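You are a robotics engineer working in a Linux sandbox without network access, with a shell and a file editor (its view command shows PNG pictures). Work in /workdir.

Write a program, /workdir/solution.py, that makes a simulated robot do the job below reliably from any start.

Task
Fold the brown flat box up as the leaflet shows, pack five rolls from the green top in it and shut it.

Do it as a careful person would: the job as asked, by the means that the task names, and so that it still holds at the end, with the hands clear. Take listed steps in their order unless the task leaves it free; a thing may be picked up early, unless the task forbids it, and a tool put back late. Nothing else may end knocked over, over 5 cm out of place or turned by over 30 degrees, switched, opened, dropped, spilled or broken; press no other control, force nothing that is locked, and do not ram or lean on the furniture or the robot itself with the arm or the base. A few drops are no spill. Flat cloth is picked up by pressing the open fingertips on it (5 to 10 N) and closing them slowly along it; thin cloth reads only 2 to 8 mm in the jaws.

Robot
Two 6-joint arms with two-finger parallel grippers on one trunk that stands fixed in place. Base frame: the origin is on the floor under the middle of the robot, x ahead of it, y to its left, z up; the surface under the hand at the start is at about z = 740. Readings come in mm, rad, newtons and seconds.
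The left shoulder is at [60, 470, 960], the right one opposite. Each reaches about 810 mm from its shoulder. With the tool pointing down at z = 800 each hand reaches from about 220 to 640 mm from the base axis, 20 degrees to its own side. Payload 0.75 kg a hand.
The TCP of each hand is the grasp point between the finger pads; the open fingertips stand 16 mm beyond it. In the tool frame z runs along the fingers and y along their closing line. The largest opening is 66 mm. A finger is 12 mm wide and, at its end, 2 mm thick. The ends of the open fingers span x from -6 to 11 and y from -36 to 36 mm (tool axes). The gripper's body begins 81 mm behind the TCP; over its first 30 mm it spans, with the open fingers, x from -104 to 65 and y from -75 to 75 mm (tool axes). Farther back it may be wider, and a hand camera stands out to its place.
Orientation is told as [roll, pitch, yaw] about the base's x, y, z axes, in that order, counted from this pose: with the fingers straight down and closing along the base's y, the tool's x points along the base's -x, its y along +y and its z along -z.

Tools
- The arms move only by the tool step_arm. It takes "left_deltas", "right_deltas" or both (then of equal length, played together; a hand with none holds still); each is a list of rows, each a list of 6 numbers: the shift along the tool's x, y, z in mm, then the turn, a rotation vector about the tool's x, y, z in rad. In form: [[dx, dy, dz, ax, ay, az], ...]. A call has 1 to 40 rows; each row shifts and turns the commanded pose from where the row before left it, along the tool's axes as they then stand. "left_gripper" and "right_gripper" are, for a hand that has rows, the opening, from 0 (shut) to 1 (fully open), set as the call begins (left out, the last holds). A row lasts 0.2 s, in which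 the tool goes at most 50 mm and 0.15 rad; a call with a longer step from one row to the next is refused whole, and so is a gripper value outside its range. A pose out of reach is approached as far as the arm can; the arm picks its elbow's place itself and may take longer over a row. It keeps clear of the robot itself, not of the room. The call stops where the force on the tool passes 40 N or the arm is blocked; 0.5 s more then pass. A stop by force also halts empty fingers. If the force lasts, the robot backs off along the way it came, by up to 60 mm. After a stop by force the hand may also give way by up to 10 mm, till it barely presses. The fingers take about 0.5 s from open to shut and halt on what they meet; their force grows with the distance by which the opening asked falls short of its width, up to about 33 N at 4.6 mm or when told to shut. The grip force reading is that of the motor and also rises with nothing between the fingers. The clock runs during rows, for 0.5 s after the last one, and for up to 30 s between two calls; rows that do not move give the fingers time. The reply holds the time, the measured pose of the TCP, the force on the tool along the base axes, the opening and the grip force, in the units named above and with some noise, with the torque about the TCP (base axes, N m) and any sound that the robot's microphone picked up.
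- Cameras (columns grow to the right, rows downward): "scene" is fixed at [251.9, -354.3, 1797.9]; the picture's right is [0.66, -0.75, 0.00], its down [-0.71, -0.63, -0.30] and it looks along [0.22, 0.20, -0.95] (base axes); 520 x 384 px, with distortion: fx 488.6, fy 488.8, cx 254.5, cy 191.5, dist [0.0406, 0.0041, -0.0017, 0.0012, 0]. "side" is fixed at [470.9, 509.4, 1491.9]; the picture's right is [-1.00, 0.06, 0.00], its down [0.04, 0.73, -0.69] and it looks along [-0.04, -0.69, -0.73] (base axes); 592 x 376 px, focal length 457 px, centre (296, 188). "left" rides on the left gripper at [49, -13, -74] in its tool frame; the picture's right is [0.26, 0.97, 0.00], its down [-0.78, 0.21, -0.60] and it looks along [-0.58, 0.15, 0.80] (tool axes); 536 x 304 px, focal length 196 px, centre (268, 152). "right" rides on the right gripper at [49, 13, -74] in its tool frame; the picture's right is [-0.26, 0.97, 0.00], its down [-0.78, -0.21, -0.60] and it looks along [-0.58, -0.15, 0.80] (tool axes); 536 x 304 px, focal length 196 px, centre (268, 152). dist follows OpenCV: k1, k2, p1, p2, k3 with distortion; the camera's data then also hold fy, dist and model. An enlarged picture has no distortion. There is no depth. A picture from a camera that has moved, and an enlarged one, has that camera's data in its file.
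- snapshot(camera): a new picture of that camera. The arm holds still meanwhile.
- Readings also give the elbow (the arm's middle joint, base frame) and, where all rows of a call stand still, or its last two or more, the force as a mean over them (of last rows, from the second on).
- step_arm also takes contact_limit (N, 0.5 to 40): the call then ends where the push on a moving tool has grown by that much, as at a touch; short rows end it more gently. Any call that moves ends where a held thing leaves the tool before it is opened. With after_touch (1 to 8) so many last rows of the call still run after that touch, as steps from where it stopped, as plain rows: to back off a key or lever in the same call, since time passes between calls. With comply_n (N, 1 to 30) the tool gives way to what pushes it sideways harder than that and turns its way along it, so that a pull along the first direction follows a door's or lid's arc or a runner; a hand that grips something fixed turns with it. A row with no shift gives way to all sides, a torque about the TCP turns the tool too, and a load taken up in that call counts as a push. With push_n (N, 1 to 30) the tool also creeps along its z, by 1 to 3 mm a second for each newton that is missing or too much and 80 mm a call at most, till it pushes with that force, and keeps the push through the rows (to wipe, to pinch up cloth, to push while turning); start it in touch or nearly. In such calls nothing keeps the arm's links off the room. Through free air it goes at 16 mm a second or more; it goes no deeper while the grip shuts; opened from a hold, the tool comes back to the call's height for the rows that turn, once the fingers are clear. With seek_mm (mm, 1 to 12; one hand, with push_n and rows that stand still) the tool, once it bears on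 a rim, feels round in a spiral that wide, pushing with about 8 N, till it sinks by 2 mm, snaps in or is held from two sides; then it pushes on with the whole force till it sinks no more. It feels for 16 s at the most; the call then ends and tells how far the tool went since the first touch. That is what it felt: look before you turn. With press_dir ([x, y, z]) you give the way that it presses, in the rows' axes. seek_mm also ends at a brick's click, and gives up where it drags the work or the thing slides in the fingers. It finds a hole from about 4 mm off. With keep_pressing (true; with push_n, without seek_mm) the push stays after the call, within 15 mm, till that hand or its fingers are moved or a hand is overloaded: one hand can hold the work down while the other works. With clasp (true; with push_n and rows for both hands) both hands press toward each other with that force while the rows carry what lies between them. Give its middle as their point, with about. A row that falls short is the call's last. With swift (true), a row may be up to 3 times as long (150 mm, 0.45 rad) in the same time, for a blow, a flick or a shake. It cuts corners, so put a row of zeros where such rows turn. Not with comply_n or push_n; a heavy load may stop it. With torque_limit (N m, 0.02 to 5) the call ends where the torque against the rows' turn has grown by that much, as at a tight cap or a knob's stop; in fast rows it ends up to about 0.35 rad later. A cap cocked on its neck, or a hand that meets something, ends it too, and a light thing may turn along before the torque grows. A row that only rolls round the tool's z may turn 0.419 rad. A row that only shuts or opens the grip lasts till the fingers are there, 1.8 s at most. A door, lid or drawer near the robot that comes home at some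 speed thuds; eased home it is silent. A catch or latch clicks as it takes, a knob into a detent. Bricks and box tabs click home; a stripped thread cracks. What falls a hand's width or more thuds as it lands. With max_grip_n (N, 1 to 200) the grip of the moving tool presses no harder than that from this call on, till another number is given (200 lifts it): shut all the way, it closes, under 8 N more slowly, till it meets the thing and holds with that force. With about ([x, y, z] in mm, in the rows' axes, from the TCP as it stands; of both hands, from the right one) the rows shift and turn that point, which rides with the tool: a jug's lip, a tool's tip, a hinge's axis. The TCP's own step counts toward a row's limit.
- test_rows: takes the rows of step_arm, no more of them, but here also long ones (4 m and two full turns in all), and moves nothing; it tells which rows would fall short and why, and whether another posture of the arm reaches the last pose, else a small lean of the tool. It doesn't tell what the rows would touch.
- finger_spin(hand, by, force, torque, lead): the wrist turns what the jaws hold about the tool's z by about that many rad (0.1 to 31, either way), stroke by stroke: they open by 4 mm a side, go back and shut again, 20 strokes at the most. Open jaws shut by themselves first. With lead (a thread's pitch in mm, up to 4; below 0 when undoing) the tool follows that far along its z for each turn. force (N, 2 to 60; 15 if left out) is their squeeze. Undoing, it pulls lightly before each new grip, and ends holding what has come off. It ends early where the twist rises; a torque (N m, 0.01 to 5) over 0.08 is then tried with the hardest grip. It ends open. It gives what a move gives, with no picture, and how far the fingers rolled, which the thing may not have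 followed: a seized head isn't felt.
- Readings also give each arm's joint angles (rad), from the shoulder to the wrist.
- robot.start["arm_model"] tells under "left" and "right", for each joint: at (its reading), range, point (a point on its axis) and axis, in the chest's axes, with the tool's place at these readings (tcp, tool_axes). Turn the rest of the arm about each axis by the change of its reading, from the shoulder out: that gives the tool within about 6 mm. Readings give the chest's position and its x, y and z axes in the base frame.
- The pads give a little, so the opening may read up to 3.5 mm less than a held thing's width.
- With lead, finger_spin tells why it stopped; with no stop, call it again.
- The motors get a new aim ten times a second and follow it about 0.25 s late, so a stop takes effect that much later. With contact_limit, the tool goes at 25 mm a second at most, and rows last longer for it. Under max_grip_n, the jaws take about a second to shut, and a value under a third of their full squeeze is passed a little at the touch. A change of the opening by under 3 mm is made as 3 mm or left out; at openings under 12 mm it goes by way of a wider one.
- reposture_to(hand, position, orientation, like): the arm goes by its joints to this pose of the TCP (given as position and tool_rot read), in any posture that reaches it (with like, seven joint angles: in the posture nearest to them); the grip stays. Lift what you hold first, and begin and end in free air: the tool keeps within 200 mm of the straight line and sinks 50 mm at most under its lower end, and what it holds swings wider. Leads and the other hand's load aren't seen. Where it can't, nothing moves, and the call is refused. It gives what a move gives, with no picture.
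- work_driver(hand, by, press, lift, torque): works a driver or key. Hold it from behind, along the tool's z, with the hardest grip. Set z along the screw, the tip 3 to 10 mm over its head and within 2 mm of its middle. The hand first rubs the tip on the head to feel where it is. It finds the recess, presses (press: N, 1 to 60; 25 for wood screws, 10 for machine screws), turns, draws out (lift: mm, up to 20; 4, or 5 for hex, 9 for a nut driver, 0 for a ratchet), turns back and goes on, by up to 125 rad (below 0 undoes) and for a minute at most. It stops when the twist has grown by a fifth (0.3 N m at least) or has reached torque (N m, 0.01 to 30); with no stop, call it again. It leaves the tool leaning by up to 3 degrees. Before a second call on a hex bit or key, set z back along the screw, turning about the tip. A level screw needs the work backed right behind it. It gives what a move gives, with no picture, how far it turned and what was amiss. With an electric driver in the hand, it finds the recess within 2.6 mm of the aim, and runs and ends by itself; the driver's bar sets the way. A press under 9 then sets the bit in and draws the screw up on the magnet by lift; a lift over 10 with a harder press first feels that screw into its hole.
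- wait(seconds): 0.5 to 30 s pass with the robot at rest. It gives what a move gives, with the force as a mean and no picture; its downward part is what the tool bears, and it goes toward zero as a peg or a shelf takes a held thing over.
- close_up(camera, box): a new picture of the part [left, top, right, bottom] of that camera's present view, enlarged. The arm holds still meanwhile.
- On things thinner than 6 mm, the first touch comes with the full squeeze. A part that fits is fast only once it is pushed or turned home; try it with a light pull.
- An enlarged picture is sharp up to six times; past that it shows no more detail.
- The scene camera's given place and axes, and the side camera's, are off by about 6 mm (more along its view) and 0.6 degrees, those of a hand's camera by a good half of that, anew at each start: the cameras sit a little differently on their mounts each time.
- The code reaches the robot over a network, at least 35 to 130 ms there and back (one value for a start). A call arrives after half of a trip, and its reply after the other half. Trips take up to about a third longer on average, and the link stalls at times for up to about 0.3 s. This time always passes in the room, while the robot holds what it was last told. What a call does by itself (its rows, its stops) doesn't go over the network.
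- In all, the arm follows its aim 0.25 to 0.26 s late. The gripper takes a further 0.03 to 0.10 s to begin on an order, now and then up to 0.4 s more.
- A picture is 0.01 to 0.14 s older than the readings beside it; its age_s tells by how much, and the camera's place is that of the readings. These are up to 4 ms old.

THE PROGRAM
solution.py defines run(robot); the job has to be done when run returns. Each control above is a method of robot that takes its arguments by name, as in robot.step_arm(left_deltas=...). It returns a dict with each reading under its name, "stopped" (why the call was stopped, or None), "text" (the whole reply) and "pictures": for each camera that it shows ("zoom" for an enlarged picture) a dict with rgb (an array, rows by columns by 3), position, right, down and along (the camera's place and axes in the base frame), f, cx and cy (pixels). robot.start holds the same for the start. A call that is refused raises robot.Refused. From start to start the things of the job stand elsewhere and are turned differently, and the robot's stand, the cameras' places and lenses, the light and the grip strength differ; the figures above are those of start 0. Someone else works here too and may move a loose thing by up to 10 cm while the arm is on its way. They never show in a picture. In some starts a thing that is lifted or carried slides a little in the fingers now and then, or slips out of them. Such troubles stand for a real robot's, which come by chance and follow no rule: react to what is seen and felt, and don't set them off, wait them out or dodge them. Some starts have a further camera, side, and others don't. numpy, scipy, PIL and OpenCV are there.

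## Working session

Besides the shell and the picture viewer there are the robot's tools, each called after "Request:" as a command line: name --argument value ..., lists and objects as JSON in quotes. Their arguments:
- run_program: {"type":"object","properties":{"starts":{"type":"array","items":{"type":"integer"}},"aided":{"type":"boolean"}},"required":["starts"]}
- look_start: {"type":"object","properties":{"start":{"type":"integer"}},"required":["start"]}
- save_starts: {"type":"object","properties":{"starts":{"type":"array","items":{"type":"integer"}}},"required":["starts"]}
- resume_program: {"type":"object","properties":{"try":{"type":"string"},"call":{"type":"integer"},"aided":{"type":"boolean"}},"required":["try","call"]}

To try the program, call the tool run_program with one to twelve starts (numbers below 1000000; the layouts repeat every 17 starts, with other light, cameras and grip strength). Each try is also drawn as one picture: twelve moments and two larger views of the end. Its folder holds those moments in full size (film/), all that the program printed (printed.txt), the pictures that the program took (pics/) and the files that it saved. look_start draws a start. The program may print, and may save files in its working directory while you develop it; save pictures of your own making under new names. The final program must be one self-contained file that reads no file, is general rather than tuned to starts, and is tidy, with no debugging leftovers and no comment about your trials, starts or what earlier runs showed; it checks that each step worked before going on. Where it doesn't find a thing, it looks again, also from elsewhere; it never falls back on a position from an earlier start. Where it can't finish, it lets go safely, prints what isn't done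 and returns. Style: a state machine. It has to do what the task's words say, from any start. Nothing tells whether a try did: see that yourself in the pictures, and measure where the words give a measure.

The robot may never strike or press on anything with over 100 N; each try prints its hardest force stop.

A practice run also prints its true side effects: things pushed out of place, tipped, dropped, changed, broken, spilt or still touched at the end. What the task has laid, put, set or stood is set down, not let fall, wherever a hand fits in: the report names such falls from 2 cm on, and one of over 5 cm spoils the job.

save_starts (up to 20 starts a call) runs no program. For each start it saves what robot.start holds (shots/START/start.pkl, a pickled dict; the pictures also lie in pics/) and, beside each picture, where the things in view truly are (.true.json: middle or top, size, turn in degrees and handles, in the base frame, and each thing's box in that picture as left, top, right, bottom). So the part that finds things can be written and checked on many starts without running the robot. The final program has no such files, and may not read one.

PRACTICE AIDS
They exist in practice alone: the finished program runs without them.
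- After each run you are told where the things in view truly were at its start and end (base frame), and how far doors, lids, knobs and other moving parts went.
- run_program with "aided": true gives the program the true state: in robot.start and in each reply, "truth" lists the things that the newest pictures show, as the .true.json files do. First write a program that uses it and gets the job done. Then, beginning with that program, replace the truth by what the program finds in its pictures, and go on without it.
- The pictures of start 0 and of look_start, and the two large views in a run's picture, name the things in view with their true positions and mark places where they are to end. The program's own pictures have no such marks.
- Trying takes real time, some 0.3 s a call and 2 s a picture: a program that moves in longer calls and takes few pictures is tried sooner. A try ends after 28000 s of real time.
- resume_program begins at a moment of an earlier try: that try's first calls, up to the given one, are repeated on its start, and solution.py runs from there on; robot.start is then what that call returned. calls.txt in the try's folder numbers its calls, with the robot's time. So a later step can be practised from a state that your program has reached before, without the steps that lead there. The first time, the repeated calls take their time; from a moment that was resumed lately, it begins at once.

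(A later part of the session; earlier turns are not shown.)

View /workdir/runs/174_start460/film.png

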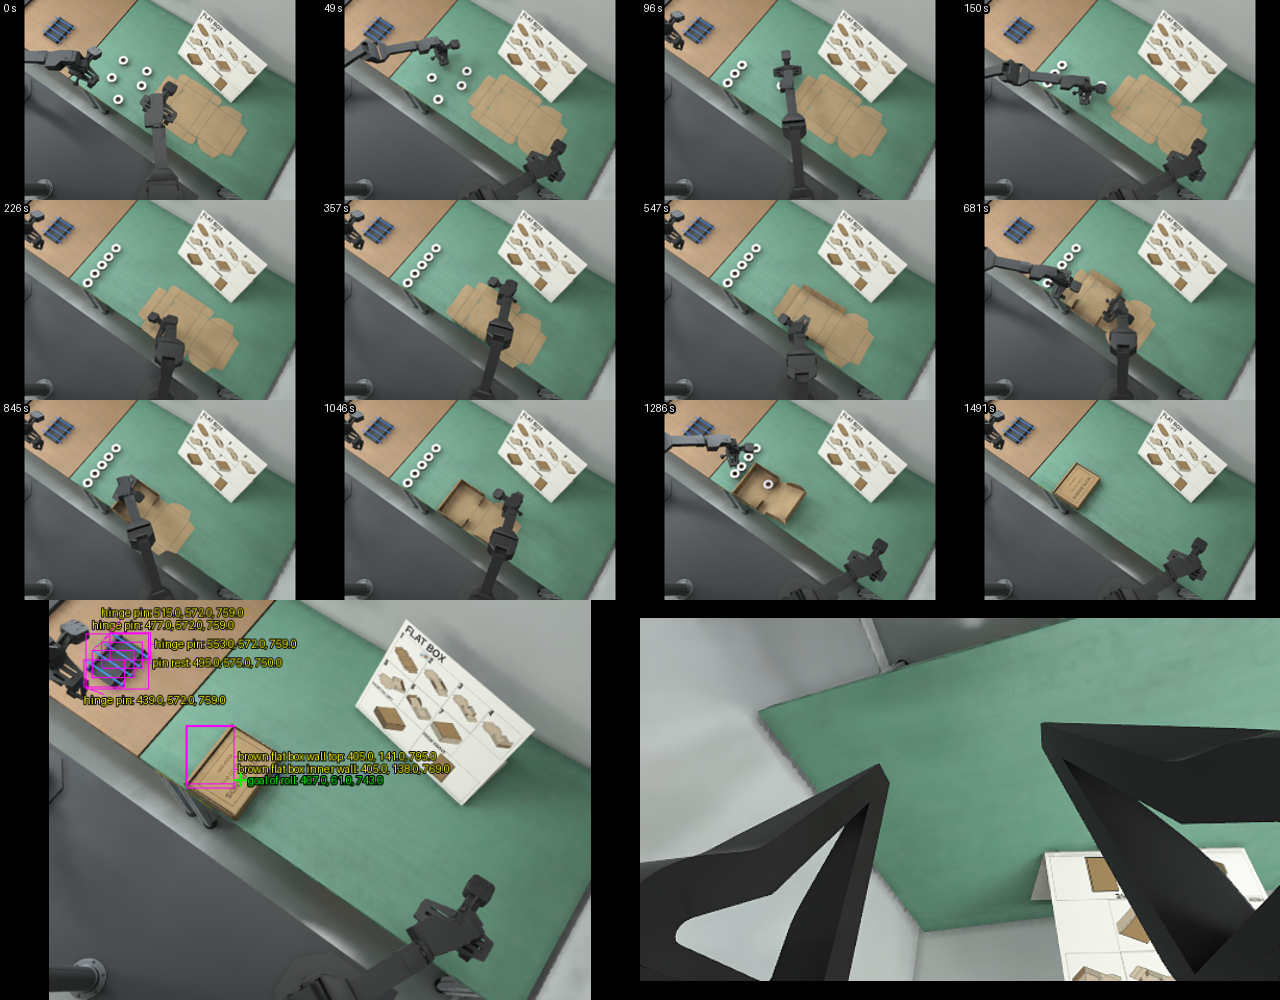

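Request:
run_program --starts '[472,473,474,475,476,477,478,479,480,481,482,483]' --aided false

```text
start 472: the program ran to its end; ended at 1398 s after 900 calls; force stops 0; side effects: none; picture: runs/175_start472/film.png
truly, at the start (base frame, mm): brown flat box middle [479.0, -197.0, 741.0], turned 167.0 degrees; roll middle [503.0, 81.0, 750.0], turned 87.0 degrees; brown flat box inside top [478.0, -199.0, 743.0], turned 167.0 degrees; roll middle [321.0, 63.0, 750.0], turned -100.0 degrees; roll middle [521.0, 210.0, 750.0], turned 50.0 degrees; roll middle [374.0, 164.0, 750.0], turned -63.0 degrees; roll middle [406.0, 54.0, 750.0], turned 21.0 degrees; brown flat box right side middle [349.0, -168.0, 741.0], turned to 0.0 degrees (shut 90.0, open 0.0); brown flat box right front ear middle [372.0, -63.0, 741.0], turned to -0.0 degrees (shut 90.0, open 0.0); brown flat box right back ear middle [325.0, -273.0, 741.0], turned to 0.0 degrees (shut 90.0, open 0.0); brown flat box front wall middle [502.0, -92.0, 741.0], turned to -0.0 degrees (shut 90.0, open 0.0); brown flat box inner wall middle [515.0, -34.0, 741.0], turned to -0.0 degrees (shut 90.0, open 0.0); brown flat box wall top middle [509.0, -63.0, 741.0], turned to -0.0 degrees (shut 90.0, open 0.0); brown flat box back wall middle [455.0, -303.0, 741.0], turned to -0.0 degrees (shut 90.0, open 0.0); brown flat box right lid wing middle [312.0, -380.0, 741.0], turned to 0.0 degrees (shut 90.0, open 0.0)
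truly, at the end (base frame, mm): brown flat box middle [403.0, 60.0, 741.0], turned 180.0 degrees; roll middle [453.0, 96.0, 753.0], turned -108.0 degrees; brown flat box inside top [403.0, 58.0, 743.0], turned 180.0 degrees; roll middle [356.0, 15.0, 753.0], turned 40.0 degrees; roll middle [406.0, 54.0, 753.0], turned -44.0 degrees; roll middle [356.0, 95.0, 753.0], turned -13.0 degrees; roll middle [452.0, 16.0, 753.0], turned -11.0 degrees; brown flat box wall top middle [403.0, 138.0, 795.0], turned to 90.1 degrees (shut 90.0, open 0.0); brown flat box right front ear middle [326.0, 138.0, 768.0], turned to 89.6 degrees (shut 90.0, open 0.0); brown flat box front wall middle [403.0, 141.0, 768.0], turned to 89.5 degrees (shut 90.0, open 0.0); brown flat box inner wall middle [403.0, 134.0, 768.0], turned to 89.1 degrees (shut 90.0, open 0.0); brown flat box lid flap middle [403.0, 131.0, 766.0], turned to 87.7 degrees (shut 90.0, open 0.0); brown flat box left front ear middle [481.0, 138.0, 768.0], turned to 89.6 degrees (shut 90.0, open 0.0); brown flat box right side middle [296.0, 60.0, 768.0], turned to 89.5 degrees (shut 90.0, open 0.0); brown flat box right lid wing middle [302.0, 57.0, 771.0], turned to 92.3 degrees (shut 90.0, open 0.0); brown flat box lid middle [403.0, 55.0, 791.0], turned to 92.5 degrees (shut 90.0, open 0.0)
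truly, parts that move: brown flat box right side turns from 90 (shut) to 0 (open) degrees: 0 at the start, 0 to 140 on the way, 89.5 at the end; brown flat box right front ear turns from 90 (shut) to 0 (open) degrees: -0 at the start, -11 to 164.1 on the way, 89.6 at the end; brown flat box right back ear turns from 90 (shut) to 0 (open) degrees: 0 at the start, -11 to 172 on the way, 89.6 at the end; brown flat box front wall turns from 90 (shut) to 0 (open) degrees: -0 at the start, -0.2 to 91.1 on the way, 89.5 at the end; brown flat box inner wall turns from 90 (shut) to 0 (open) degrees: -0 at the start, -1.4 to 110.6 on the way, 89.1 at the end; brown flat box wall top turns from 90 (shut) to 0 (open) degrees: -0 at the start, -0.1 to 98.3 on the way, 90.1 at the end; brown flat box back wall turns from 90 (shut) to 0 (open) degrees: -0 at the start, -0.3 to 90.5 on the way, 90 at the end; brown flat box right lid wing turns from 90 (shut) to 0 (open) degrees: 0 at the start, 0 to 165.9 on the way, 92.3 at the end
Setback in putting the rolls aside: something is in the fingers' way
The box is folded, packed with five rolls and shut.

start 473: the program ran to its end; ended at 1317 s after 852 calls; force stops 0; side effects: none; picture: runs/175_start473/film.png
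truly, at the start (base frame, mm): brown flat box middle [433.0, -153.0, 741.0], turned 178.0 degrees; roll middle [395.0, 122.0, 750.0], turned -10.0 degrees; brown flat box inside top [433.0, -155.0, 743.0], turned 178.0 degrees; roll middle [313.0, 135.0, 750.0], turned -79.0 degrees; roll middle [551.0, 141.0, 750.0], turned 119.0 degrees; roll middle [476.0, 226.0, 750.0], turned 94.0 degrees; roll middle [362.0, 245.0, 750.0], turned -70.0 degrees; brown flat box right front ear middle [305.0, -41.0, 741.0], turned to -0.0 degrees (shut 90.0, open 0.0); brown flat box front wall middle [437.0, -45.0, 741.0], turned to -0.0 degrees (shut 90.0, open 0.0); brown flat box right side middle [300.0, -148.0, 741.0], turned to 0.0 degrees (shut 90.0, open 0.0); brown flat box wall top middle [439.0, -15.0, 741.0], turned to -0.0 degrees (shut 90.0, open 0.0); brown flat box inner wall middle [440.0, 14.0, 741.0], turned to -0.0 degrees (shut 90.0, open 0.0); brown flat box right back ear middle [296.0, -255.0, 741.0], turned to 0.0 degrees (shut 90.0, open 0.0); brown flat box back wall middle [429.0, -262.0, 741.0], turned to -0.0 degrees (shut 90.0, open 0.0); brown flat box left front ear middle [570.0, -51.0, 741.0], turned to -0.0 degrees (shut 90.0, open 0.0); brown flat box left side middle [566.0, -159.0, 741.0], turned to 0.0 degrees (shut 90.0, open 0.0)
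truly, at the end (base frame, mm): brown flat box middle [393.0, 51.0, 741.0], turned -179.0 degrees; roll middle [343.0, 87.0, 753.0], turned 65.0 degrees; brown flat box inside top [393.0, 49.0, 743.0], turned -179.0 degrees; roll middle [441.0, 8.0, 753.0], turned -107.0 degrees; roll middle [439.0, 88.0, 753.0], turned -54.0 degrees; roll middle [344.0, 5.0, 753.0], turned 37.0 degrees; roll middle [391.0, 47.0, 753.0], turned -35.0 degrees; hinge pin middle [389.0, 672.0, 759.0], turned -90.0 degrees; hinge pin middle [427.0, 672.0, 759.0], turned -90.0 degrees; hinge pin middle [465.0, 672.0, 759.0], turned -90.0 degrees; brown flat box wall top middle [392.0, 129.0, 795.0], turned to 87.4 degrees (shut 90.0, open 0.0); brown flat box right front ear middle [315.0, 128.0, 768.0], turned to 89.6 degrees (shut 90.0, open 0.0); pin rest middle [445.0, 675.0, 750.0], turned -90.0 degrees; brown flat box front wall middle [392.0, 133.0, 768.0], turned to 89.5 degrees (shut 90.0, open 0.0); brown flat box inner wall middle [392.0, 126.0, 769.0], turned to 91.8 degrees (shut 90.0, open 0.0); hinge pin middle [503.0, 672.0, 759.0], turned -90.0 degrees
truly, parts that move: brown flat box right front ear turns from 90 (shut) to 0 (open) degrees: -0 at the start, -9.7 to 167.2 on the way, 89.6 at the end; brown flat box front wall turns from 90 (shut) to 0 (open) degrees: -0 at the start, -1.1 to 90.6 on the way, 89.5 at the end; brown flat box right side turns from 90 (shut) to 0 (open) degrees: 0 at the start, 0 to 139.4 on the way, 89.7 at the end; brown flat box wall top turns from 90 (shut) to 0 (open) degrees: -0 at the start, -0.1 to 98.1 on the way, 87.4 at the end; brown flat box inner wall turns from 90 (shut) to 0 (open) degrees: -0 at the start, -1.4 to 109.9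 on the way, 91.8 at the end; brown flat box right back ear turns from 90 (shut) to 0 (open) degrees: 0 at the start, -9.7 to 172 on the way, 89.6 at the end; brown flat box back wall turns from 90 (shut) to 0 (open) degrees: -0 at the start, -0.4 to 90.5 on the way, 87.9 at the end; brown flat box left front ear turns from 90 (shut) to 0 (open) degrees: -0 at the start, -3.1 to 167.6 on the way, 89.6 at the end
The box is folded, packed with five rolls and shut.

start 474: the program ran to its end; ended at 1393 s after 862 calls; force stops 0; side effects: none; picture: runs/175_start474/film.png
truly, at the start (base frame, mm): brown flat box middle [447.0, -162.0, 741.0], turned 175.0 degrees; roll middle [390.0, 80.0, 750.0], turned 10.0 degrees; brown flat box inside top [447.0, -164.0, 743.0], turned 175.0 degrees; roll middle [491.0, 111.0, 750.0], turned 85.0 degrees; roll middle [490.0, 195.0, 750.0], turned 30.0 degrees; roll middle [272.0, 44.0, 750.0], turned -88.0 degrees; roll middle [274.0, 173.0, 750.0], turned -52.0 degrees; brown flat box right side middle [314.0, -151.0, 741.0], turned to 0.0 degrees (shut 90.0, open 0.0); brown flat box right back ear middle [305.0, -259.0, 741.0], turned to 0.0 degrees (shut 90.0, open 0.0); brown flat box right front ear middle [323.0, -44.0, 741.0], turned to -0.0 degrees (shut 90.0, open 0.0); brown flat box inner wall middle [460.0, 5.0, 741.0], turned to -0.0 degrees (shut 90.0, open 0.0); brown flat box back wall middle [438.0, -270.0, 741.0], turned to -0.0 degrees (shut 90.0, open 0.0); brown flat box front wall middle [455.0, -54.0, 741.0], turned to -0.0 degrees (shut 90.0, open 0.0); brown flat box wall top middle [458.0, -24.0, 741.0], turned to -0.0 degrees (shut 90.0, open 0.0); brown flat box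 right lid wing middle [307.0, -366.0, 741.0], turned to 0.0 degrees (shut 90.0, open 0.0); brown flat box lid middle [430.0, -373.0, 741.0], turned to 0.0 degrees (shut 90.0, open 0.0)
truly, at the end (base frame, mm): brown flat box middle [393.0, 25.0, 741.0], turned -179.0 degrees; roll middle [348.0, -20.0, 753.0], turned 67.0 degrees; brown flat box inside top [393.0, 24.0, 743.0], turned -179.0 degrees; roll middle [344.0, 59.0, 753.0], turned -32.0 degrees; roll middle [444.0, 59.0, 753.0], turned -113.0 degrees; roll middle [442.0, -17.0, 753.0], turned -20.0 degrees; roll middle [394.0, 20.0, 753.0], turned 64.0 degrees; hinge pin middle [339.0, 622.0, 759.0], turned -90.0 degrees; hinge pin middle [377.0, 622.0, 759.0], turned -90.0 degrees; hinge pin middle [415.0, 622.0, 759.0], turned -90.0 degrees; pin rest middle [395.0, 625.0, 750.0], turned -90.0 degrees; hinge pin middle [453.0, 622.0, 759.0], turned -90.0 degrees; brown flat box wall top middle [392.0, 104.0, 795.0], turned to 87.4 degrees (shut 90.0, open 0.0); brown flat box right front ear middle [314.0, 103.0, 768.0], turned to 89.6 degrees (shut 90.0, open 0.0); brown flat box front wall middle [392.0, 107.0, 768.0], turned to 89.5 degrees (shut 90.0, open 0.0); brown flat box inner wall middle [392.0, 100.0, 769.0], turned to 91.9 degrees (shut 90.0, open 0.0)
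truly, parts that move: brown flat box right side turns from 90 (shut) to 0 (open) degrees: 0 at the start, 0 to 140.6 on the way, 89.5 at the end; brown flat box right back ear turns from 90 (shut) to 0 (open) degrees: 0 at the start, -12.2 to 170.3 on the way, 89.6 at the end; brown flat box right front ear turns from 90 (shut) to 0 (open) degrees: -0 at the start, -12.2 to 168.8 on the way, 89.6 at the end; brown flat box inner wall turns from 90 (shut) to 0 (open) degrees: -0 at the start, -1.6 to 109.9 on the way, 91.9 at the end; brown flat box back wall turns from 90 (shut) to 0 (open) degrees: -0 at the start, -0.4 to 90.5 on the way, 89.8 at the end; brown flat box front wall turns from 90 (shut) to 0 (open) degrees: -0 at the start, -0.6 to 92.7 on the way, 89.5 at the end; brown flat box wall top turns from 90 (shut) to 0 (open) degrees: -0 at the start, -0.1 to 98.5 on the way, 87.4 at the end; brown flat box right lid wing turns from 90 (shut) to 0 (open) degrees: 0 at the start, 0 to 167 on the way, 90.4 at the end
The box is folded, packed with five rolls and shut.

start 475: the program ran to its end; ended at 1467 s after 929 calls; force stops 0; side effects: none; picture: runs/175_start475/film.png
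truly, at the start (base frame, mm): brown flat box middle [516.0, -298.0, 741.0], turned 171.0 degrees; roll middle [463.0, 67.0, 750.0], turned 26.0 degrees; brown flat box inside top [516.0, -300.0, 743.0], turned 171.0 degrees; roll middle [454.0, -17.0, 750.0], turned 19.0 degrees; roll middle [366.0, -48.0, 750.0], turned -107.0 degrees; roll middle [370.0, 103.0, 750.0], turned -11.0 degrees; roll middle [561.0, 12.0, 750.0], turned 140.0 degrees; brown flat box right back ear middle [368.0, -383.0, 741.0], turned to 0.0 degrees (shut 90.0, open 0.0); brown flat box right side middle [385.0, -277.0, 741.0], turned to 0.0 degrees (shut 90.0, open 0.0); brown flat box back wall middle [499.0, -405.0, 741.0], turned to -0.0 degrees (shut 90.0, open 0.0); brown flat box right lid wing middle [361.0, -490.0, 741.0], turned to 0.0 degrees (shut 90.0, open 0.0); brown flat box right front ear middle [402.0, -171.0, 741.0], turned to -0.0 degrees (shut 90.0, open 0.0); brown flat box lid middle [483.0, -506.0, 741.0], turned to 0.0 degrees (shut 90.0, open 0.0); brown flat box front wall middle [533.0, -191.0, 741.0], turned to -0.0 degrees (shut 90.0, open 0.0); brown flat box wall top middle [538.0, -161.0, 741.0], turned to -0.0 degrees (shut 90.0, open 0.0); brown flat box left back ear middle [631.0, -425.0, 741.0], turned to 0.0 degrees (shut 90.0, open 0.0)
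truly, at the end (base frame, mm): brown flat box middle [393.0, 61.0, 741.0], turned -180.0 degrees; roll middle [343.0, 94.0, 753.0], turned -48.0 degrees; brown flat box inside top [393.0, 59.0, 743.0], turned -180.0 degrees; roll middle [342.0, 19.0, 753.0], turned -16.0 degrees; roll middle [392.0, 56.0, 753.0], turned 156.0 degrees; roll middle [438.0, 17.0, 753.0], turned -21.0 degrees; roll middle [440.0, 96.0, 753.0], turned -140.0 degrees; hinge pin middle [439.0, 572.0, 759.0], turned -90.0 degrees; pin rest middle [495.0, 575.0, 750.0], turned -90.0 degrees; brown flat box wall top middle [392.0, 139.0, 795.0], turned to 88.3 degrees (shut 90.0, open 0.0); brown flat box right front ear middle [315.0, 139.0, 768.0], turned to 89.6 degrees (shut 90.0, open 0.0); brown flat box front wall middle [392.0, 143.0, 768.0], turned to 89.5 degrees (shut 90.0, open 0.0); brown flat box inner wall middle [392.0, 136.0, 769.0], turned to 90.9 degrees (shut 90.0, open 0.0); brown flat box lid flap middle [392.0, 132.0, 766.0], turned to 87.0 degrees (shut 90.0, open 0.0); brown flat box left front ear middle [470.0, 139.0, 768.0], turned to 89.6 degrees (shut 90.0, open 0.0); brown flat box right side middle [286.0, 61.0, 768.0], turned to 89.5 degrees (shut 90.0, open 0.0)
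truly, parts that move: brown flat box right back ear turns from 90 (shut) to 0 (open) degrees: 0 at the start, -8.3 to 168.3 on the way, 89.6 at the end; brown flat box right side turns from 90 (shut) to 0 (open) degrees: 0 at the start, 0 to 138.6 on the way, 89.5 at the end; brown flat box back wall turns from 90 (shut) to 0 (open) degrees: -0 at the start, -0.4 to 90.5 on the way, 89.4 at the end; brown flat box right lid wing turns from 90 (shut) to 0 (open) degrees: 0 at the start, 0 to 166.4 on the way, 92.7 at the end; brown flat box right front ear turns from 90 (shut) to 0 (open) degrees: -0 at the start, -8.3 to 167.1 on the way, 89.6 at the end; brown flat box lid turns from 90 (shut) to 0 (open) degrees: 0 at the start, -0.5 to 93.1 on the way, 93.1 at the end; brown flat box front wall turns from 90 (shut) to 0 (open) degrees: -0 at the start, -0.4 to 92.6 on the way, 89.5 at the end; brown flat box wall top turns from 90 (shut) to 0 (open) degrees: -0 at the start, -0.1 to 97.8 on the way, 88.3 at the end
Setback in packing the rolls: the roll is not in the jaws
The box is folded, packed with five rolls and shut.

start 476: the program ran to its end; ended at 1352 s after 866 calls; force stops 0; side effects: none; picture: runs/175_start476/film.png
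truly, at the start (base frame, mm): brown flat box middle [449.0, -232.0, 741.0], turned -158.0 degrees; roll middle [477.0, 123.0, 750.0], turned 84.0 degrees; brown flat box inside top [450.0, -234.0, 743.0], turned -158.0 degrees; roll middle [327.0, 9.0, 750.0], turned -101.0 degrees; roll middle [566.0, 121.0, 750.0], turned 94.0 degrees; roll middle [440.0, 27.0, 750.0], turned 35.0 degrees; roll middle [355.0, 140.0, 750.0], turned -27.0 degrees; brown flat box right side middle [325.0, -282.0, 741.0], turned to 0.0 degrees (shut 90.0, open 0.0); brown flat box right front ear middle [285.0, -182.0, 741.0], turned to -0.0 degrees (shut 90.0, open 0.0); brown flat box front wall middle [409.0, -132.0, 741.0], turned to -0.0 degrees (shut 90.0, open 0.0); brown flat box wall top middle [398.0, -104.0, 741.0], turned to -0.0 degrees (shut 90.0, open 0.0); brown flat box right back ear middle [365.0, -381.0, 741.0], turned to 0.0 degrees (shut 90.0, open 0.0); brown flat box inner wall middle [387.0, -77.0, 741.0], turned to -0.0 degrees (shut 90.0, open 0.0); brown flat box back wall middle [489.0, -333.0, 741.0], turned to -0.0 degrees (shut 90.0, open 0.0); brown flat box left side middle [573.0, -183.0, 741.0], turned to 0.0 degrees (shut 90.0, open 0.0); brown flat box left front ear middle [532.0, -83.0, 741.0], turned to -0.0 degrees (shut 90.0, open 0.0)
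truly, at the end (base frame, mm): brown flat box middle [403.0, 66.0, 741.0], turned -179.0 degrees; roll middle [354.0, 99.0, 753.0], turned -65.0 degrees; brown flat box inside top [403.0, 64.0, 743.0], turned -179.0 degrees; roll middle [450.0, 102.0, 753.0], turned 36.0 degrees; roll middle [450.0, 21.0, 753.0], turned 38.0 degrees; roll middle [354.0, 21.0, 753.0], turned -4.0 degrees; roll middle [402.0, 61.0, 753.0], turned -47.0 degrees; hinge pin middle [388.0, 572.0, 759.0], turned -90.0 degrees; hinge pin middle [426.0, 572.0, 759.0], turned -90.0 degrees; hinge pin middle [464.0, 572.0, 759.0], turned -90.0 degrees; pin rest middle [445.0, 575.0, 750.0], turned -90.0 degrees; hinge pin middle [502.0, 572.0, 759.0], turned -90.0 degrees; brown flat box wall top middle [402.0, 144.0, 795.0], turned to 87.1 degrees (shut 90.0, open 0.0); brown flat box right front ear middle [325.0, 144.0, 768.0], turned to 89.6 degrees (shut 90.0, open 0.0); brown flat box front wall middle [402.0, 148.0, 768.0], turned to 89.5 degrees (shut 90.0, open 0.0); brown flat box inner wall middle [402.0, 141.0, 769.0], turned to 92.1 degrees (shut 90.0, open 0.0)
truly, parts that move: brown flat box right side turns from 90 (shut) to 0 (open) degrees: 0 at the start, 0 to 138.9 on the way, 89.6 at the end; brown flat box right front ear turns from 90 (shut) to 0 (open) degrees: -0 at the start, -9.3 to 168.1 on the way, 89.6 at the end; brown flat box front wall turns from 90 (shut) to 0 (open) degrees: -0 at the start, -0.2 to 90.6 on the way, 89.5 at the end; brown flat box wall top turns from 90 (shut) to 0 (open) degrees: -0 at the start, -0.1 to 98.5 on the way, 87.1 at the end; brown flat box right back ear turns from 90 (shut) to 0 (open) degrees: 0 at the start, -9.3 to 168.7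 on the way, 89.5 at the end; brown flat box inner wall turns from 90 (shut) to 0 (open) degrees: -0 at the start, -1.6 to 113.5 on the way, 92.1 at the end; brown flat box back wall turns from 90 (shut) to 0 (open) degrees: -0 at the start, -0.3 to 90.5 on the way, 88.9 at the end; brown flat box left side turns from 90 (shut) to 0 (open) degrees: 0 at the start, 0 to 138.8 on the way, 89.6 at the end
The box is folded, packed with five rolls and shut.

start 477: the program ran to its end; ended at 1568 s after 998 calls; force stops 0; side effects: none; picture: runs/175_start477/film.png
truly, at the start (base frame, mm): brown flat box middle [531.0, -317.0, 741.0], turned 179.0 degrees; roll middle [351.0, 13.0, 750.0], turned -102.0 degrees; brown flat box inside top [531.0, -319.0, 743.0], turned 179.0 degrees; roll middle [556.0, 134.0, 750.0], turned 54.0 degrees; roll middle [578.0, -17.0, 750.0], turned 122.0 degrees; roll middle [490.0, -44.0, 750.0], turned -22.0 degrees; roll middle [433.0, 121.0, 750.0], turned -58.0 degrees; brown flat box right side middle [398.0, -314.0, 741.0], turned to 0.0 degrees (shut 90.0, open 0.0); brown flat box right front ear middle [401.0, -207.0, 741.0], turned to -0.0 degrees (shut 90.0, open 0.0); brown flat box right back ear middle [396.0, -422.0, 741.0], turned to 0.0 degrees (shut 90.0, open 0.0); brown flat box front wall middle [534.0, -209.0, 741.0], turned to -0.0 degrees (shut 90.0, open 0.0); brown flat box wall top middle [534.0, -179.0, 741.0], turned to -0.0 degrees (shut 90.0, open 0.0); brown flat box inner wall middle [535.0, -150.0, 741.0], turned to -0.0 degrees (shut 90.0, open 0.0); brown flat box back wall middle [529.0, -425.0, 741.0], turned to -0.0 degrees (shut 90.0, open 0.0); brown flat box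 right lid wing middle [405.0, -529.0, 741.0], turned to 0.0 degrees (shut 90.0, open 0.0); brown flat box left side middle [665.0, -320.0, 741.0], turned to 0.0 degrees (shut 90.0, open 0.0)
truly, at the end (base frame, mm): brown flat box middle [397.0, 65.0, 741.0], turned -179.0 degrees; roll middle [397.0, 61.0, 753.0], turned 76.0 degrees; brown flat box inside top [397.0, 63.0, 743.0], turned -179.0 degrees; roll middle [446.0, 102.0, 753.0], turned -104.0 degrees; roll middle [446.0, 22.0, 753.0], turned -136.0 degrees; roll middle [348.0, 20.0, 753.0], turned 105.0 degrees; roll middle [349.0, 104.0, 753.0], turned -59.0 degrees; brown flat box wall top middle [396.0, 143.0, 795.0], turned to 86.2 degrees (shut 90.0, open 0.0); brown flat box right front ear middle [319.0, 142.0, 768.0], turned to 89.6 degrees (shut 90.0, open 0.0); brown flat box front wall middle [396.0, 147.0, 768.0], turned to 89.5 degrees (shut 90.0, open 0.0); brown flat box inner wall middle [396.0, 139.0, 769.0], turned to 93.0 degrees (shut 90.0, open 0.0); brown flat box lid flap middle [396.0, 135.0, 767.0], turned to 85.5 degrees (shut 90.0, open 0.0); brown flat box left front ear middle [473.0, 144.0, 768.0], turned to 89.6 degrees (shut 90.0, open 0.0); brown flat box right side middle [290.0, 63.0, 768.0], turned to 89.6 degrees (shut 90.0, open 0.0); brown flat box right lid wing middle [296.0, 59.0, 771.0], turned to 92.7 degrees (shut 90.0, open 0.0); brown flat box lid middle [397.0, 58.0, 792.0], turned to 94.3 degrees (shut 90.0, open 0.0)
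truly, parts that move: brown flat box right side turns from 90 (shut) to 0 (open) degrees: 0 at the start, 0 to 143.3 on the way, 89.6 at the end; brown flat box right front ear turns from 90 (shut) to 0 (open) degrees: -0 at the start, -18.4 to 166.9 on the way, 89.6 at the end; brown flat box right back ear turns from 90 (shut) to 0 (open) degrees: 0 at the start, -18.4 to 169.6 on the way, 89.5 at the end; brown flat box front wall turns from 90 (shut) to 0 (open) degrees: -0 at the start, -1.3 to 90.6 on the way, 89.5 at the end; brown flat box wall top turns from 90 (shut) to 0 (open) degrees: -0 at the start, -0 to 98.6 on the way, 86.2 at the end; brown flat box inner wall turns from 90 (shut) to 0 (open) degrees: -0 at the start, -1.6 to 111.1 on the way, 93 at the end; brown flat box back wall turns from 90 (shut) to 0 (open) degrees: -0 at the start, -0.5 to 90.5 on the way, 87.7 at the end; brown flat box right lid wing turns from 90 (shut) to 0 (open) degrees: 0 at the start, 0 to 164.9 on the way, 92.7 at the end
The box is folded, packed with five rolls and shut.

start 478: the program ran to its end; ended at 1429 s after 887 calls; force stops 2, the hardest at 40 N; side effects: none; picture: runs/175_start478/film.png
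truly, at the start (base frame, mm): brown flat box middle [435.0, -249.0, 741.0], turned 179.0 degrees; roll middle [347.0, 76.0, 750.0], turned -33.0 degrees; brown flat box inside top [435.0, -250.0, 743.0], turned 179.0 degrees; roll middle [310.0, -24.0, 750.0], turned -65.0 degrees; roll middle [440.0, -20.0, 750.0], turned 10.0 degrees; roll middle [447.0, 82.0, 750.0], turned 29.0 degrees; roll middle [556.0, 22.0, 750.0], turned 82.0 degrees; brown flat box right front ear middle [304.0, -139.0, 741.0], turned to -0.0 degrees (shut 90.0, open 0.0); brown flat box right side middle [302.0, -246.0, 741.0], turned to 0.0 degrees (shut 90.0, open 0.0); brown flat box front wall middle [437.0, -140.0, 741.0], turned to -0.0 degrees (shut 90.0, open 0.0); brown flat box wall top middle [438.0, -111.0, 741.0], turned to -0.0 degrees (shut 90.0, open 0.0); brown flat box inner wall middle [438.0, -81.0, 741.0], turned to -0.0 degrees (shut 90.0, open 0.0); brown flat box right back ear middle [300.0, -354.0, 741.0], turned to 0.0 degrees (shut 90.0, open 0.0); brown flat box back wall middle [433.0, -357.0, 741.0], turned to -0.0 degrees (shut 90.0, open 0.0); brown flat box left front ear middle [570.0, -144.0, 741.0], turned to -0.0 degrees (shut 90.0, open 0.0); brown flat box left side middle [568.0, -251.0, 741.0], turned to 0.0 degrees (shut 90.0, open 0.0)
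truly, at the end (base frame, mm): brown flat box middle [404.0, 65.0, 741.0], turned -178.0 degrees; roll middle [356.0, 101.0, 753.0], turned -12.0 degrees; brown flat box inside top [404.0, 63.0, 743.0], turned -178.0 degrees; roll middle [453.0, 23.0, 753.0], turned -67.0 degrees; roll middle [451.0, 106.0, 753.0], turned 51.0 degrees; roll middle [358.0, 21.0, 753.0], turned -25.0 degrees; roll middle [404.0, 60.0, 753.0], turned 0.0 degrees; hinge pin middle [389.0, 522.0, 759.0], turned -90.0 degrees; hinge pin middle [427.0, 522.0, 759.0], turned -90.0 degrees; hinge pin middle [465.0, 522.0, 759.0], turned -90.0 degrees; pin rest middle [445.0, 525.0, 750.0], turned -90.0 degrees; hinge pin middle [503.0, 522.0, 759.0], turned -90.0 degrees; brown flat box wall top middle [402.0, 143.0, 795.0], turned to 88.7 degrees (shut 90.0, open 0.0); brown flat box right front ear middle [324.0, 141.0, 768.0], turned to 89.6 degrees (shut 90.0, open 0.0); brown flat box front wall middle [401.0, 147.0, 768.0], turned to 89.5 degrees (shut 90.0, open 0.0); brown flat box inner wall middle [402.0, 139.0, 769.0], turned to 90.5 degrees (shut 90.0, open 0.0)
truly, parts that move: brown flat box right front ear turns from 90 (shut) to 0 (open) degrees: -0 at the start, -7.7 to 168.8 on the way, 89.6 at the end; brown flat box right side turns from 90 (shut) to 0 (open) degrees: 0 at the start, 0 to 138.4 on the way, 89.6 at the end; brown flat box front wall turns from 90 (shut) to 0 (open) degrees: -0 at the start, -1.1 to 93 on the way, 89.5 at the end; brown flat box wall top turns from 90 (shut) to 0 (open) degrees: -0 at the start, -0.3 to 98.3 on the way, 88.7 at the end; brown flat box inner wall turns from 90 (shut) to 0 (open) degrees: -0 at the start, -1.4 to 109.7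 on the way, 90.5 at the end; brown flat box right back ear turns from 90 (shut) to 0 (open) degrees: 0 at the start, -7.6 to 169.4 on the way, 89.6 at the end; brown flat box back wall turns from 90 (shut) to 0 (open) degrees: -0 at the start, -0.3 to 90.5 on the way, 89 at the end; brown flat box left front ear turns from 90 (shut) to 0 (open) degrees: -0 at the start, -2.2 to 172 on the way, 89.6 at the end
The box is folded, packed with five rolls and shut.

start 479: the program ran to its end; ended at 1399 s after 895 calls; force stops 0; side effects: none; picture: runs/175_start479/film.png
truly, at the start (base frame, mm): brown flat box middle [439.0, -175.0, 741.0], turned -178.0 degrees; roll middle [385.0, 89.0, 750.0], turned -90.0 degrees; brown flat box inside top [439.0, -176.0, 743.0], turned -178.0 degrees; roll middle [476.0, 84.0, 750.0], turned 18.0 degrees; roll middle [625.0, 83.0, 750.0], turned 81.0 degrees; roll middle [556.0, 180.0, 750.0], turned 83.0 degrees; roll middle [418.0, 168.0, 750.0], turned -23.0 degrees; brown flat box right side middle [306.0, -179.0, 741.0], turned to 0.0 degrees (shut 90.0, open 0.0); brown flat box right front ear middle [303.0, -71.0, 741.0], turned to -0.0 degrees (shut 90.0, open 0.0); brown flat box front wall middle [436.0, -66.0, 741.0], turned to -0.0 degrees (shut 90.0, open 0.0); brown flat box inner wall middle [434.0, -7.0, 741.0], turned to -0.0 degrees (shut 90.0, open 0.0); brown flat box wall top middle [435.0, -37.0, 741.0], turned to -0.0 degrees (shut 90.0, open 0.0); brown flat box right back ear middle [309.0, -286.0, 741.0], turned to 0.0 degrees (shut 90.0, open 0.0); brown flat box back wall middle [442.0, -283.0, 741.0], turned to -0.0 degrees (shut 90.0, open 0.0); brown flat box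 left side middle [572.0, -171.0, 741.0], turned to 0.0 degrees (shut 90.0, open 0.0); brown flat box left front ear middle [568.0, -63.0, 741.0], turned to -0.0 degrees (shut 90.0, open 0.0)
truly, at the end (base frame, mm): brown flat box middle [400.0, 22.0, 741.0], turned -179.0 degrees; roll middle [353.0, -22.0, 753.0], turned -144.0 degrees; brown flat box inside top [400.0, 20.0, 743.0], turned -179.0 degrees; roll middle [352.0, 60.0, 753.0], turned -9.0 degrees; roll middle [450.0, 59.0, 753.0], turned 38.0 degrees; roll middle [450.0, -23.0, 753.0], turned 7.0 degrees; roll middle [399.0, 19.0, 753.0], turned 109.0 degrees; hinge pin middle [439.0, 622.0, 759.0], turned -90.0 degrees; hinge pin middle [477.0, 622.0, 759.0], turned -90.0 degrees; hinge pin middle [515.0, 622.0, 759.0], turned -90.0 degrees; pin rest middle [495.0, 625.0, 750.0], turned -90.0 degrees; hinge pin middle [553.0, 622.0, 759.0], turned -90.0 degrees; brown flat box wall top middle [400.0, 100.0, 795.0], turned to 86.2 degrees (shut 90.0, open 0.0); brown flat box right front ear middle [322.0, 99.0, 768.0], turned to 89.6 degrees (shut 90.0, open 0.0); brown flat box front wall middle [400.0, 103.0, 768.0], turned to 89.5 degrees (shut 90.0, open 0.0); brown flat box inner wall middle [400.0, 96.0, 769.0], turned to 93.0 degrees (shut 90.0, open 0.0)
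truly, parts that move: brown flat box right side turns from 90 (shut) to 0 (open) degrees: 0 at the start, 0 to 137 on the way, 89.7 at the end; brown flat box right front ear turns from 90 (shut) to 0 (open) degrees: -0 at the start, -5 to 166.4 on the way, 89.6 at the end; brown flat box front wall turns from 90 (shut) to 0 (open) degrees: -0 at the start, -0.5 to 91 on the way, 89.5 at the end; brown flat box inner wall turns from 90 (shut) to 0 (open) degrees: -0 at the start, -1.5 to 111.8 on the way, 93 at the end; brown flat box wall top turns from 90 (shut) to 0 (open) degrees: -0 at the start, -0.1 to 98.6 on the way, 86.2 at the end; brown flat box right back ear turns from 90 (shut) to 0 (open) degrees: 0 at the start, -5 to 169.6 on the way, 89.5 at the end; brown flat box back wall turns from 90 (shut) to 0 (open) degrees: -0 at the start, -0.6 to 90.5 on the way, 87.8 at the end; brown flat box left side turns from 90 (shut) to 0 (open) degrees: 0 at the start, 0 to 144.1 on the way, 89.7 at the end
The box is folded, packed with five rolls and shut.

start 480: the program ran to its end; ended at 1378 s after 865 calls; force stops 0; side effects: none; picture: runs/175_start480/film.png
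truly, at the start (base frame, mm): brown flat box middle [448.0, -245.0, 741.0], turned -153.0 degrees; roll middle [291.0, 26.0, 750.0], turned -94.0 degrees; brown flat box inside top [449.0, -246.0, 743.0], turned -153.0 degrees; roll middle [322.0, 142.0, 750.0], turned -15.0 degrees; roll middle [461.0, 38.0, 750.0], turned -16.0 degrees; roll middle [487.0, 123.0, 750.0], turned 118.0 degrees; roll middle [460.0, 256.0, 750.0], turned 69.0 degrees; brown flat box front wall middle [399.0, -148.0, 741.0], turned to -0.0 degrees (shut 90.0, open 0.0); brown flat box wall top middle [385.0, -122.0, 741.0], turned to -0.0 degrees (shut 90.0, open 0.0); brown flat box right front ear middle [281.0, -210.0, 741.0], turned to -0.0 degrees (shut 90.0, open 0.0); brown flat box inner wall middle [372.0, -96.0, 741.0], turned to -0.0 degrees (shut 90.0, open 0.0); brown flat box right side middle [330.0, -306.0, 741.0], turned to 0.0 degrees (shut 90.0, open 0.0); brown flat box left front ear middle [517.0, -88.0, 741.0], turned to -0.0 degrees (shut 90.0, open 0.0); brown flat box back wall middle [498.0, -341.0, 741.0], turned to -0.0 degrees (shut 90.0, open 0.0); brown flat box left side middle [567.0, -184.0, 741.0], turned to 0.0 degrees (shut 90.0, open 0.0); brown flat box right back ear middle [379.0, -401.0, 741.0], turned to 0.0 degrees (shut 90.0, open 0.0)
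truly, at the end (base frame, mm): brown flat box middle [409.0, 58.0, 741.0], turned -179.0 degrees; roll middle [457.0, 14.0, 753.0], turned -59.0 degrees; brown flat box inside top [409.0, 57.0, 743.0], turned -179.0 degrees; roll middle [452.0, 96.0, 753.0], turned 66.0 degrees; roll middle [362.0, 14.0, 753.0], turned -57.0 degrees; roll middle [413.0, 52.0, 753.0], turned -24.0 degrees; roll middle [360.0, 96.0, 753.0], turned 10.0 degrees; hinge pin middle [427.0, 672.0, 759.0], turned -90.0 degrees; brown flat box wall top middle [408.0, 137.0, 795.0], turned to 87.0 degrees (shut 90.0, open 0.0); brown flat box right front ear middle [331.0, 135.0, 768.0], turned to 89.6 degrees (shut 90.0, open 0.0); hinge pin middle [465.0, 672.0, 759.0], turned -90.0 degrees; brown flat box front wall middle [408.0, 140.0, 768.0], turned to 89.5 degrees (shut 90.0, open 0.0); pin rest middle [445.0, 675.0, 750.0], turned -90.0 degrees; brown flat box inner wall middle [408.0, 133.0, 769.0], turned to 92.2 degrees (shut 90.0, open 0.0); brown flat box lid flap middle [408.0, 129.0, 766.0], turned to 85.1 degrees (shut 90.0, open 0.0); hinge pin middle [503.0, 672.0, 759.0], turned -90.0 degrees
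truly, parts that move: brown flat box front wall turns from 90 (shut) to 0 (open) degrees: -0 at the start, -0.5 to 92.2 on the way, 89.5 at the end; brown flat box wall top turns from 90 (shut) to 0 (open) degrees: -0 at the start, -0.1 to 98.5 on the way, 87 at the end; brown flat box right front ear turns from 90 (shut) to 0 (open) degrees: -0 at the start, -2.4 to 170.3 on the way, 89.6 at the end; brown flat box inner wall turns from 90 (shut) to 0 (open) degrees: -0 at the start, -1.5 to 110.3 on the way, 92.2 at the end; brown flat box right side turns from 90 (shut) to 0 (open) degrees: 0 at the start, 0 to 135.9 on the way, 89.7 at the end; brown flat box left front ear turns from 90 (shut) to 0 (open) degrees: -0 at the start, -10.7 to 168 on the way, 89.6 at the end; brown flat box back wall turns from 90 (shut) to 0 (open) degrees: -0 at the start, -1.2 to 90.5 on the way, 87.8 at the end; brown flat box left side turns from 90 (shut) to 0 (open) degrees: 0 at the start, 0 to 139.6 on the way, 89.7 at the end
The box is folded, packed with five rolls and shut.

start 481: the program ran to its end; ended at 1368 s after 850 calls; force stops 0; side effects: none; picture: runs/175_start481/film.png
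truly, at the start (base frame, mm): brown flat box middle [481.0, -305.0, 741.0], turned -163.0 degrees; roll middle [437.0, -16.0, 750.0], turned 14.0 degrees; brown flat box inside top [481.0, -306.0, 743.0], turned -163.0 degrees; roll middle [361.0, -34.0, 750.0], turned -86.0 degrees; roll middle [390.0, 119.0, 750.0], turned -11.0 degrees; roll middle [506.0, 76.0, 750.0], turned 55.0 degrees; roll middle [592.0, -81.0, 750.0], turned 110.0 degrees; brown flat box right front ear middle [322.0, -241.0, 741.0], turned to -0.0 degrees (shut 90.0, open 0.0); brown flat box front wall middle [449.0, -201.0, 741.0], turned to -0.0 degrees (shut 90.0, open 0.0); brown flat box wall top middle [440.0, -172.0, 741.0], turned to -0.0 degrees (shut 90.0, open 0.0); brown flat box right side middle [353.0, -344.0, 741.0], turned to 0.0 degrees (shut 90.0, open 0.0); brown flat box inner wall middle [431.0, -144.0, 741.0], turned to -0.0 degrees (shut 90.0, open 0.0); brown flat box right back ear middle [385.0, -446.0, 741.0], turned to 0.0 degrees (shut 90.0, open 0.0); brown flat box left front ear middle [576.0, -163.0, 741.0], turned to -0.0 degrees (shut 90.0, open 0.0); brown flat box back wall middle [512.0, -408.0, 741.0], turned to -0.0 degrees (shut 90.0, open 0.0); brown flat box left side middle [608.0, -265.0, 741.0], turned to 0.0 degrees (shut 90.0, open 0.0)
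truly, at the end (base frame, mm): brown flat box middle [397.0, 58.0, 741.0], turned -180.0 degrees; roll middle [348.0, 97.0, 753.0], turned -51.0 degrees; brown flat box inside top [397.0, 56.0, 743.0], turned -180.0 degrees; roll middle [446.0, 14.0, 753.0], turned 6.0 degrees; roll middle [348.0, 14.0, 753.0], turned 40.0 degrees; roll middle [446.0, 95.0, 753.0], turned -116.0 degrees; roll middle [395.0, 53.0, 753.0], turned -180.0 degrees; hinge pin middle [389.0, 522.0, 759.0], turned -90.0 degrees; hinge pin middle [427.0, 522.0, 759.0], turned -90.0 degrees; hinge pin middle [465.0, 522.0, 759.0], turned -90.0 degrees; pin rest middle [445.0, 525.0, 750.0], turned -90.0 degrees; brown flat box wall top middle [396.0, 137.0, 795.0], turned to 87.9 degrees (shut 90.0, open 0.0); brown flat box right front ear middle [319.0, 136.0, 768.0], turned to 89.6 degrees (shut 90.0, open 0.0); brown flat box front wall middle [396.0, 140.0, 768.0], turned to 89.5 degrees (shut 90.0, open 0.0); brown flat box inner wall middle [396.0, 133.0, 769.0], turned to 91.3 degrees (shut 90.0, open 0.0); brown flat box lid flap middle [396.0, 128.0, 766.0], turned to 85.2 degrees (shut 90.0, open 0.0)
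truly, parts that move: brown flat box right front ear turns from 90 (shut) to 0 (open) degrees: -0 at the start, -16.7 to 169.1 on the way, 89.6 at the end; brown flat box front wall turns from 90 (shut) to 0 (open) degrees: -0 at the start, -0.2 to 93.4 on the way, 89.5 at the end; brown flat box wall top turns from 90 (shut) to 0 (open) degrees: -0 at the start, -0.1 to 98.1 on the way, 87.9 at the end; brown flat box right side turns from 90 (shut) to 0 (open) degrees: 0 at the start, 0 to 142.4 on the way, 89.7 at the end; brown flat box inner wall turns from 90 (shut) to 0 (open) degrees: -0 at the start, -0 to 110.3 on the way, 91.3 at the end; brown flat box right back ear turns from 90 (shut) to 0 (open) degrees: 0 at the start, -16.6 to 169 on the way, 89.6 at the end; brown flat box left front ear turns from 90 (shut) to 0 (open) degrees: -0 at the start, -6.7 to 170.1 on the way, 89.6 at the end; brown flat box back wall turns from 90 (shut) to 0 (open) degrees: -0 at the start, -0.3 to 90.5 on the way, 87.8 at the end
The box is folded, packed with five rolls and shut.

start 482: the program ran to its end; ended at 1491 s after 893 calls; force stops 0; side effects: none; picture: runs/175_start482/film.png
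truly, at the start (base frame, mm): brown flat box middle [450.0, -174.0, 741.0], turned 171.0 degrees; roll middle [397.0, 75.0, 750.0], turned -90.0 degrees; brown flat box inside top [449.0, -176.0, 743.0], turned 171.0 degrees; roll middle [609.0, 75.0, 750.0], turned 110.0 degrees; roll middle [544.0, 189.0, 750.0], turned 81.0 degrees; roll middle [440.0, 222.0, 750.0], turned -47.0 degrees; roll middle [495.0, 76.0, 750.0], turned 17.0 degrees; brown flat box right side middle [318.0, -153.0, 741.0], turned to 0.0 degrees (shut 90.0, open 0.0); brown flat box right back ear middle [301.0, -259.0, 741.0], turned to 0.0 degrees (shut 90.0, open 0.0); brown flat box back wall middle [432.0, -281.0, 741.0], turned to -0.0 degrees (shut 90.0, open 0.0); brown flat box right front ear middle [335.0, -47.0, 741.0], turned to -0.0 degrees (shut 90.0, open 0.0); brown flat box front wall middle [467.0, -67.0, 741.0], turned to -0.0 degrees (shut 90.0, open 0.0); brown flat box wall top middle [472.0, -38.0, 741.0], turned to -0.0 degrees (shut 90.0, open 0.0); brown flat box right lid wing middle [294.0, -367.0, 741.0], turned to 0.0 degrees (shut 90.0, open 0.0); brown flat box inner wall middle [476.0, -9.0, 741.0], turned to -0.0 degrees (shut 90.0, open 0.0); brown flat box lid middle [416.0, -383.0, 741.0], turned to -0.0 degrees (shut 90.0, open 0.0)
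truly, at the end (base frame, mm): brown flat box middle [401.0, 37.0, 741.0], turned -180.0 degrees; roll middle [353.0, -6.0, 753.0], turned 86.0 degrees; brown flat box inside top [401.0, 36.0, 743.0], turned -180.0 degrees; roll middle [450.0, -4.0, 753.0], turned -135.0 degrees; roll middle [448.0, 74.0, 753.0], turned 5.0 degrees; roll middle [353.0, 74.0, 753.0], turned -103.0 degrees; roll middle [403.0, 32.0, 753.0], turned 109.0 degrees; hinge pin middle [438.0, 622.0, 759.0], turned -90.0 degrees; hinge pin middle [476.0, 622.0, 759.0], turned -90.0 degrees; hinge pin middle [514.0, 622.0, 759.0], turned -90.0 degrees; pin rest middle [495.0, 625.0, 750.0], turned -90.0 degrees; brown flat box wall top middle [401.0, 116.0, 795.0], turned to 87.7 degrees (shut 90.0, open 0.0); brown flat box right front ear middle [323.0, 115.0, 768.0], turned to 89.6 degrees (shut 90.0, open 0.0); brown flat box front wall middle [401.0, 119.0, 768.0], turned to 89.5 degrees (shut 90.0, open 0.0); hinge pin middle [552.0, 622.0, 759.0], turned -90.0 degrees; brown flat box inner wall middle [401.0, 112.0, 769.0], turned to 91.5 degrees (shut 90.0, open 0.0)
truly, parts that move: brown flat box right side turns from 90 (shut) to 0 (open) degrees: 0 at the start, 0 to 139.3 on the way, 89.7 at the end; brown flat box right back ear turns from 90 (shut) to 0 (open) degrees: 0 at the start, -9.9 to 167.8 on the way, 89.5 at the end; brown flat box back wall turns from 90 (shut) to 0 (open) degrees: -0 at the start, -0.6 to 90.5 on the way, 87.8 at the end; brown flat box right front ear turns from 90 (shut) to 0 (open) degrees: -0 at the start, -9.9 to 170.1 on the way, 89.6 at the end; brown flat box front wall turns from 90 (shut) to 0 (open) degrees: -0 at the start, -0.2 to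 92.1 on the way, 89.5 at the end; brown flat box wall top turns from 90 (shut) to 0 (open) degrees: -0 at the start, -0.2 to 98.6 on the way, 87.7 at the end; brown flat box right lid wing turns from 90 (shut) to 0 (open) degrees: 0 at the start, 0 to 166.4 on the way, 95.6 at the end; brown flat box inner wall turns from 90 (shut) to 0 (open) degrees: -0 at the start, -1.3 to 109.8 on the way, 91.5 at the end
The box is folded, packed with five rolls and shut.

start 483: the program ran to its end; ended at 1467 s after 905 calls; force stops 0; side effects: none; picture: runs/175_start483/film.png
truly, at the start (base frame, mm): brown flat box middle [447.0, -117.0, 741.0], turned 138.0 degrees; roll middle [539.0, 266.0, 750.0], turned 88.0 degrees; brown flat box inside top [446.0, -119.0, 743.0], turned 138.0 degrees; roll middle [321.0, 251.0, 750.0], turned -20.0 degrees; roll middle [431.0, 160.0, 750.0], turned -4.0 degrees; roll middle [559.0, 164.0, 750.0], turned 111.0 degrees; roll middle [328.0, 173.0, 750.0], turned -90.0 degrees; brown flat box right side middle [349.0, -28.0, 741.0], turned to 0.0 degrees (shut 90.0, open 0.0); brown flat box right back ear middle [276.0, -108.0, 741.0], turned to 0.0 degrees (shut 90.0, open 0.0); brown flat box back wall middle [374.0, -198.0, 741.0], turned to -0.0 degrees (shut 90.0, open 0.0); brown flat box right front ear middle [421.0, 52.0, 741.0], turned to -0.0 degrees (shut 90.0, open 0.0); brown flat box right lid wing middle [212.0, -194.0, 741.0], turned to 0.0 degrees (shut 90.0, open 0.0); brown flat box front wall middle [520.0, -37.0, 741.0], turned to -0.0 degrees (shut 90.0, open 0.0); brown flat box lid middle [305.0, -274.0, 741.0], turned to -0.0 degrees (shut 90.0, open 0.0); brown flat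 box wall top middle [540.0, -15.0, 741.0], turned to -0.0 degrees (shut 90.0, open 0.0); brown flat box left side middle [546.0, -207.0, 741.0], turned to 0.0 degrees (shut 90.0, open 0.0)
truly, at the end (base frame, mm): brown flat box middle [405.0, 29.0, 741.0], turned -179.0 degrees; roll middle [358.0, -16.0, 753.0], turned 148.0 degrees; brown flat box inside top [405.0, 27.0, 743.0], turned -179.0 degrees; roll middle [356.0, 65.0, 753.0], turned -53.0 degrees; roll middle [455.0, -16.0, 753.0], turned -59.0 degrees; roll middle [452.0, 64.0, 753.0], turned -70.0 degrees; roll middle [406.0, 25.0, 753.0], turned 108.0 degrees; brown flat box wall top middle [404.0, 108.0, 795.0], turned to 89.9 degrees (shut 90.0, open 0.0); brown flat box right front ear middle [327.0, 107.0, 768.0], turned to 89.6 degrees (shut 90.0, open 0.0); brown flat box front wall middle [404.0, 111.0, 768.0], turned to 89.5 degrees (shut 90.0, open 0.0); brown flat box inner wall middle [404.0, 104.0, 768.0], turned to 89.3 degrees (shut 90.0, open 0.0); brown flat box lid flap middle [404.0, 99.0, 766.0], turned to 85.1 degrees (shut 90.0, open 0.0); brown flat box left front ear middle [481.0, 108.0, 768.0], turned to 89.6 degrees (shut 90.0, open 0.0)
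truly, parts that move: brown flat box right side turns from 90 (shut) to 0 (open) degrees: 0 at the start, 0 to 135.5 on the way, 89.7 at the end; brown flat box right back ear turns from 90 (shut) to 0 (open) degrees: 0 at the start, -1.9 to 170.8 on the way, 89.5 at the end; brown flat box back wall turns from 90 (shut) to 0 (open) degrees: -0 at the start, -0.5 to 90.5 on the way, 87.8 at the end; brown flat box right front ear turns from 90 (shut) to 0 (open) degrees: -0 at the start, -1.9 to 168.4 on the way, 89.6 at the end; brown flat box right lid wing turns from 90 (shut) to 0 (open) degrees: 0 at the start, 0 to 165 on the way, 92.4 at the end; brown flat box front wall turns from 90 (shut) to 0 (open) degrees: -0 at the start, -1.2 to 90.6 on the way, 89.5 at the end; brown flat box lid turns from 90 (shut) to 0 (open) degrees: -0 at the start, -1.4 to 94.7 on the way, 94.7 at the end; brown flat box wall top turns from 90 (shut) to 0 (open) degrees: -0 at the start, -0.1 to 98.5 on the way, 89.9 at the end
The box is folded, packed with five rolls and shut.
```

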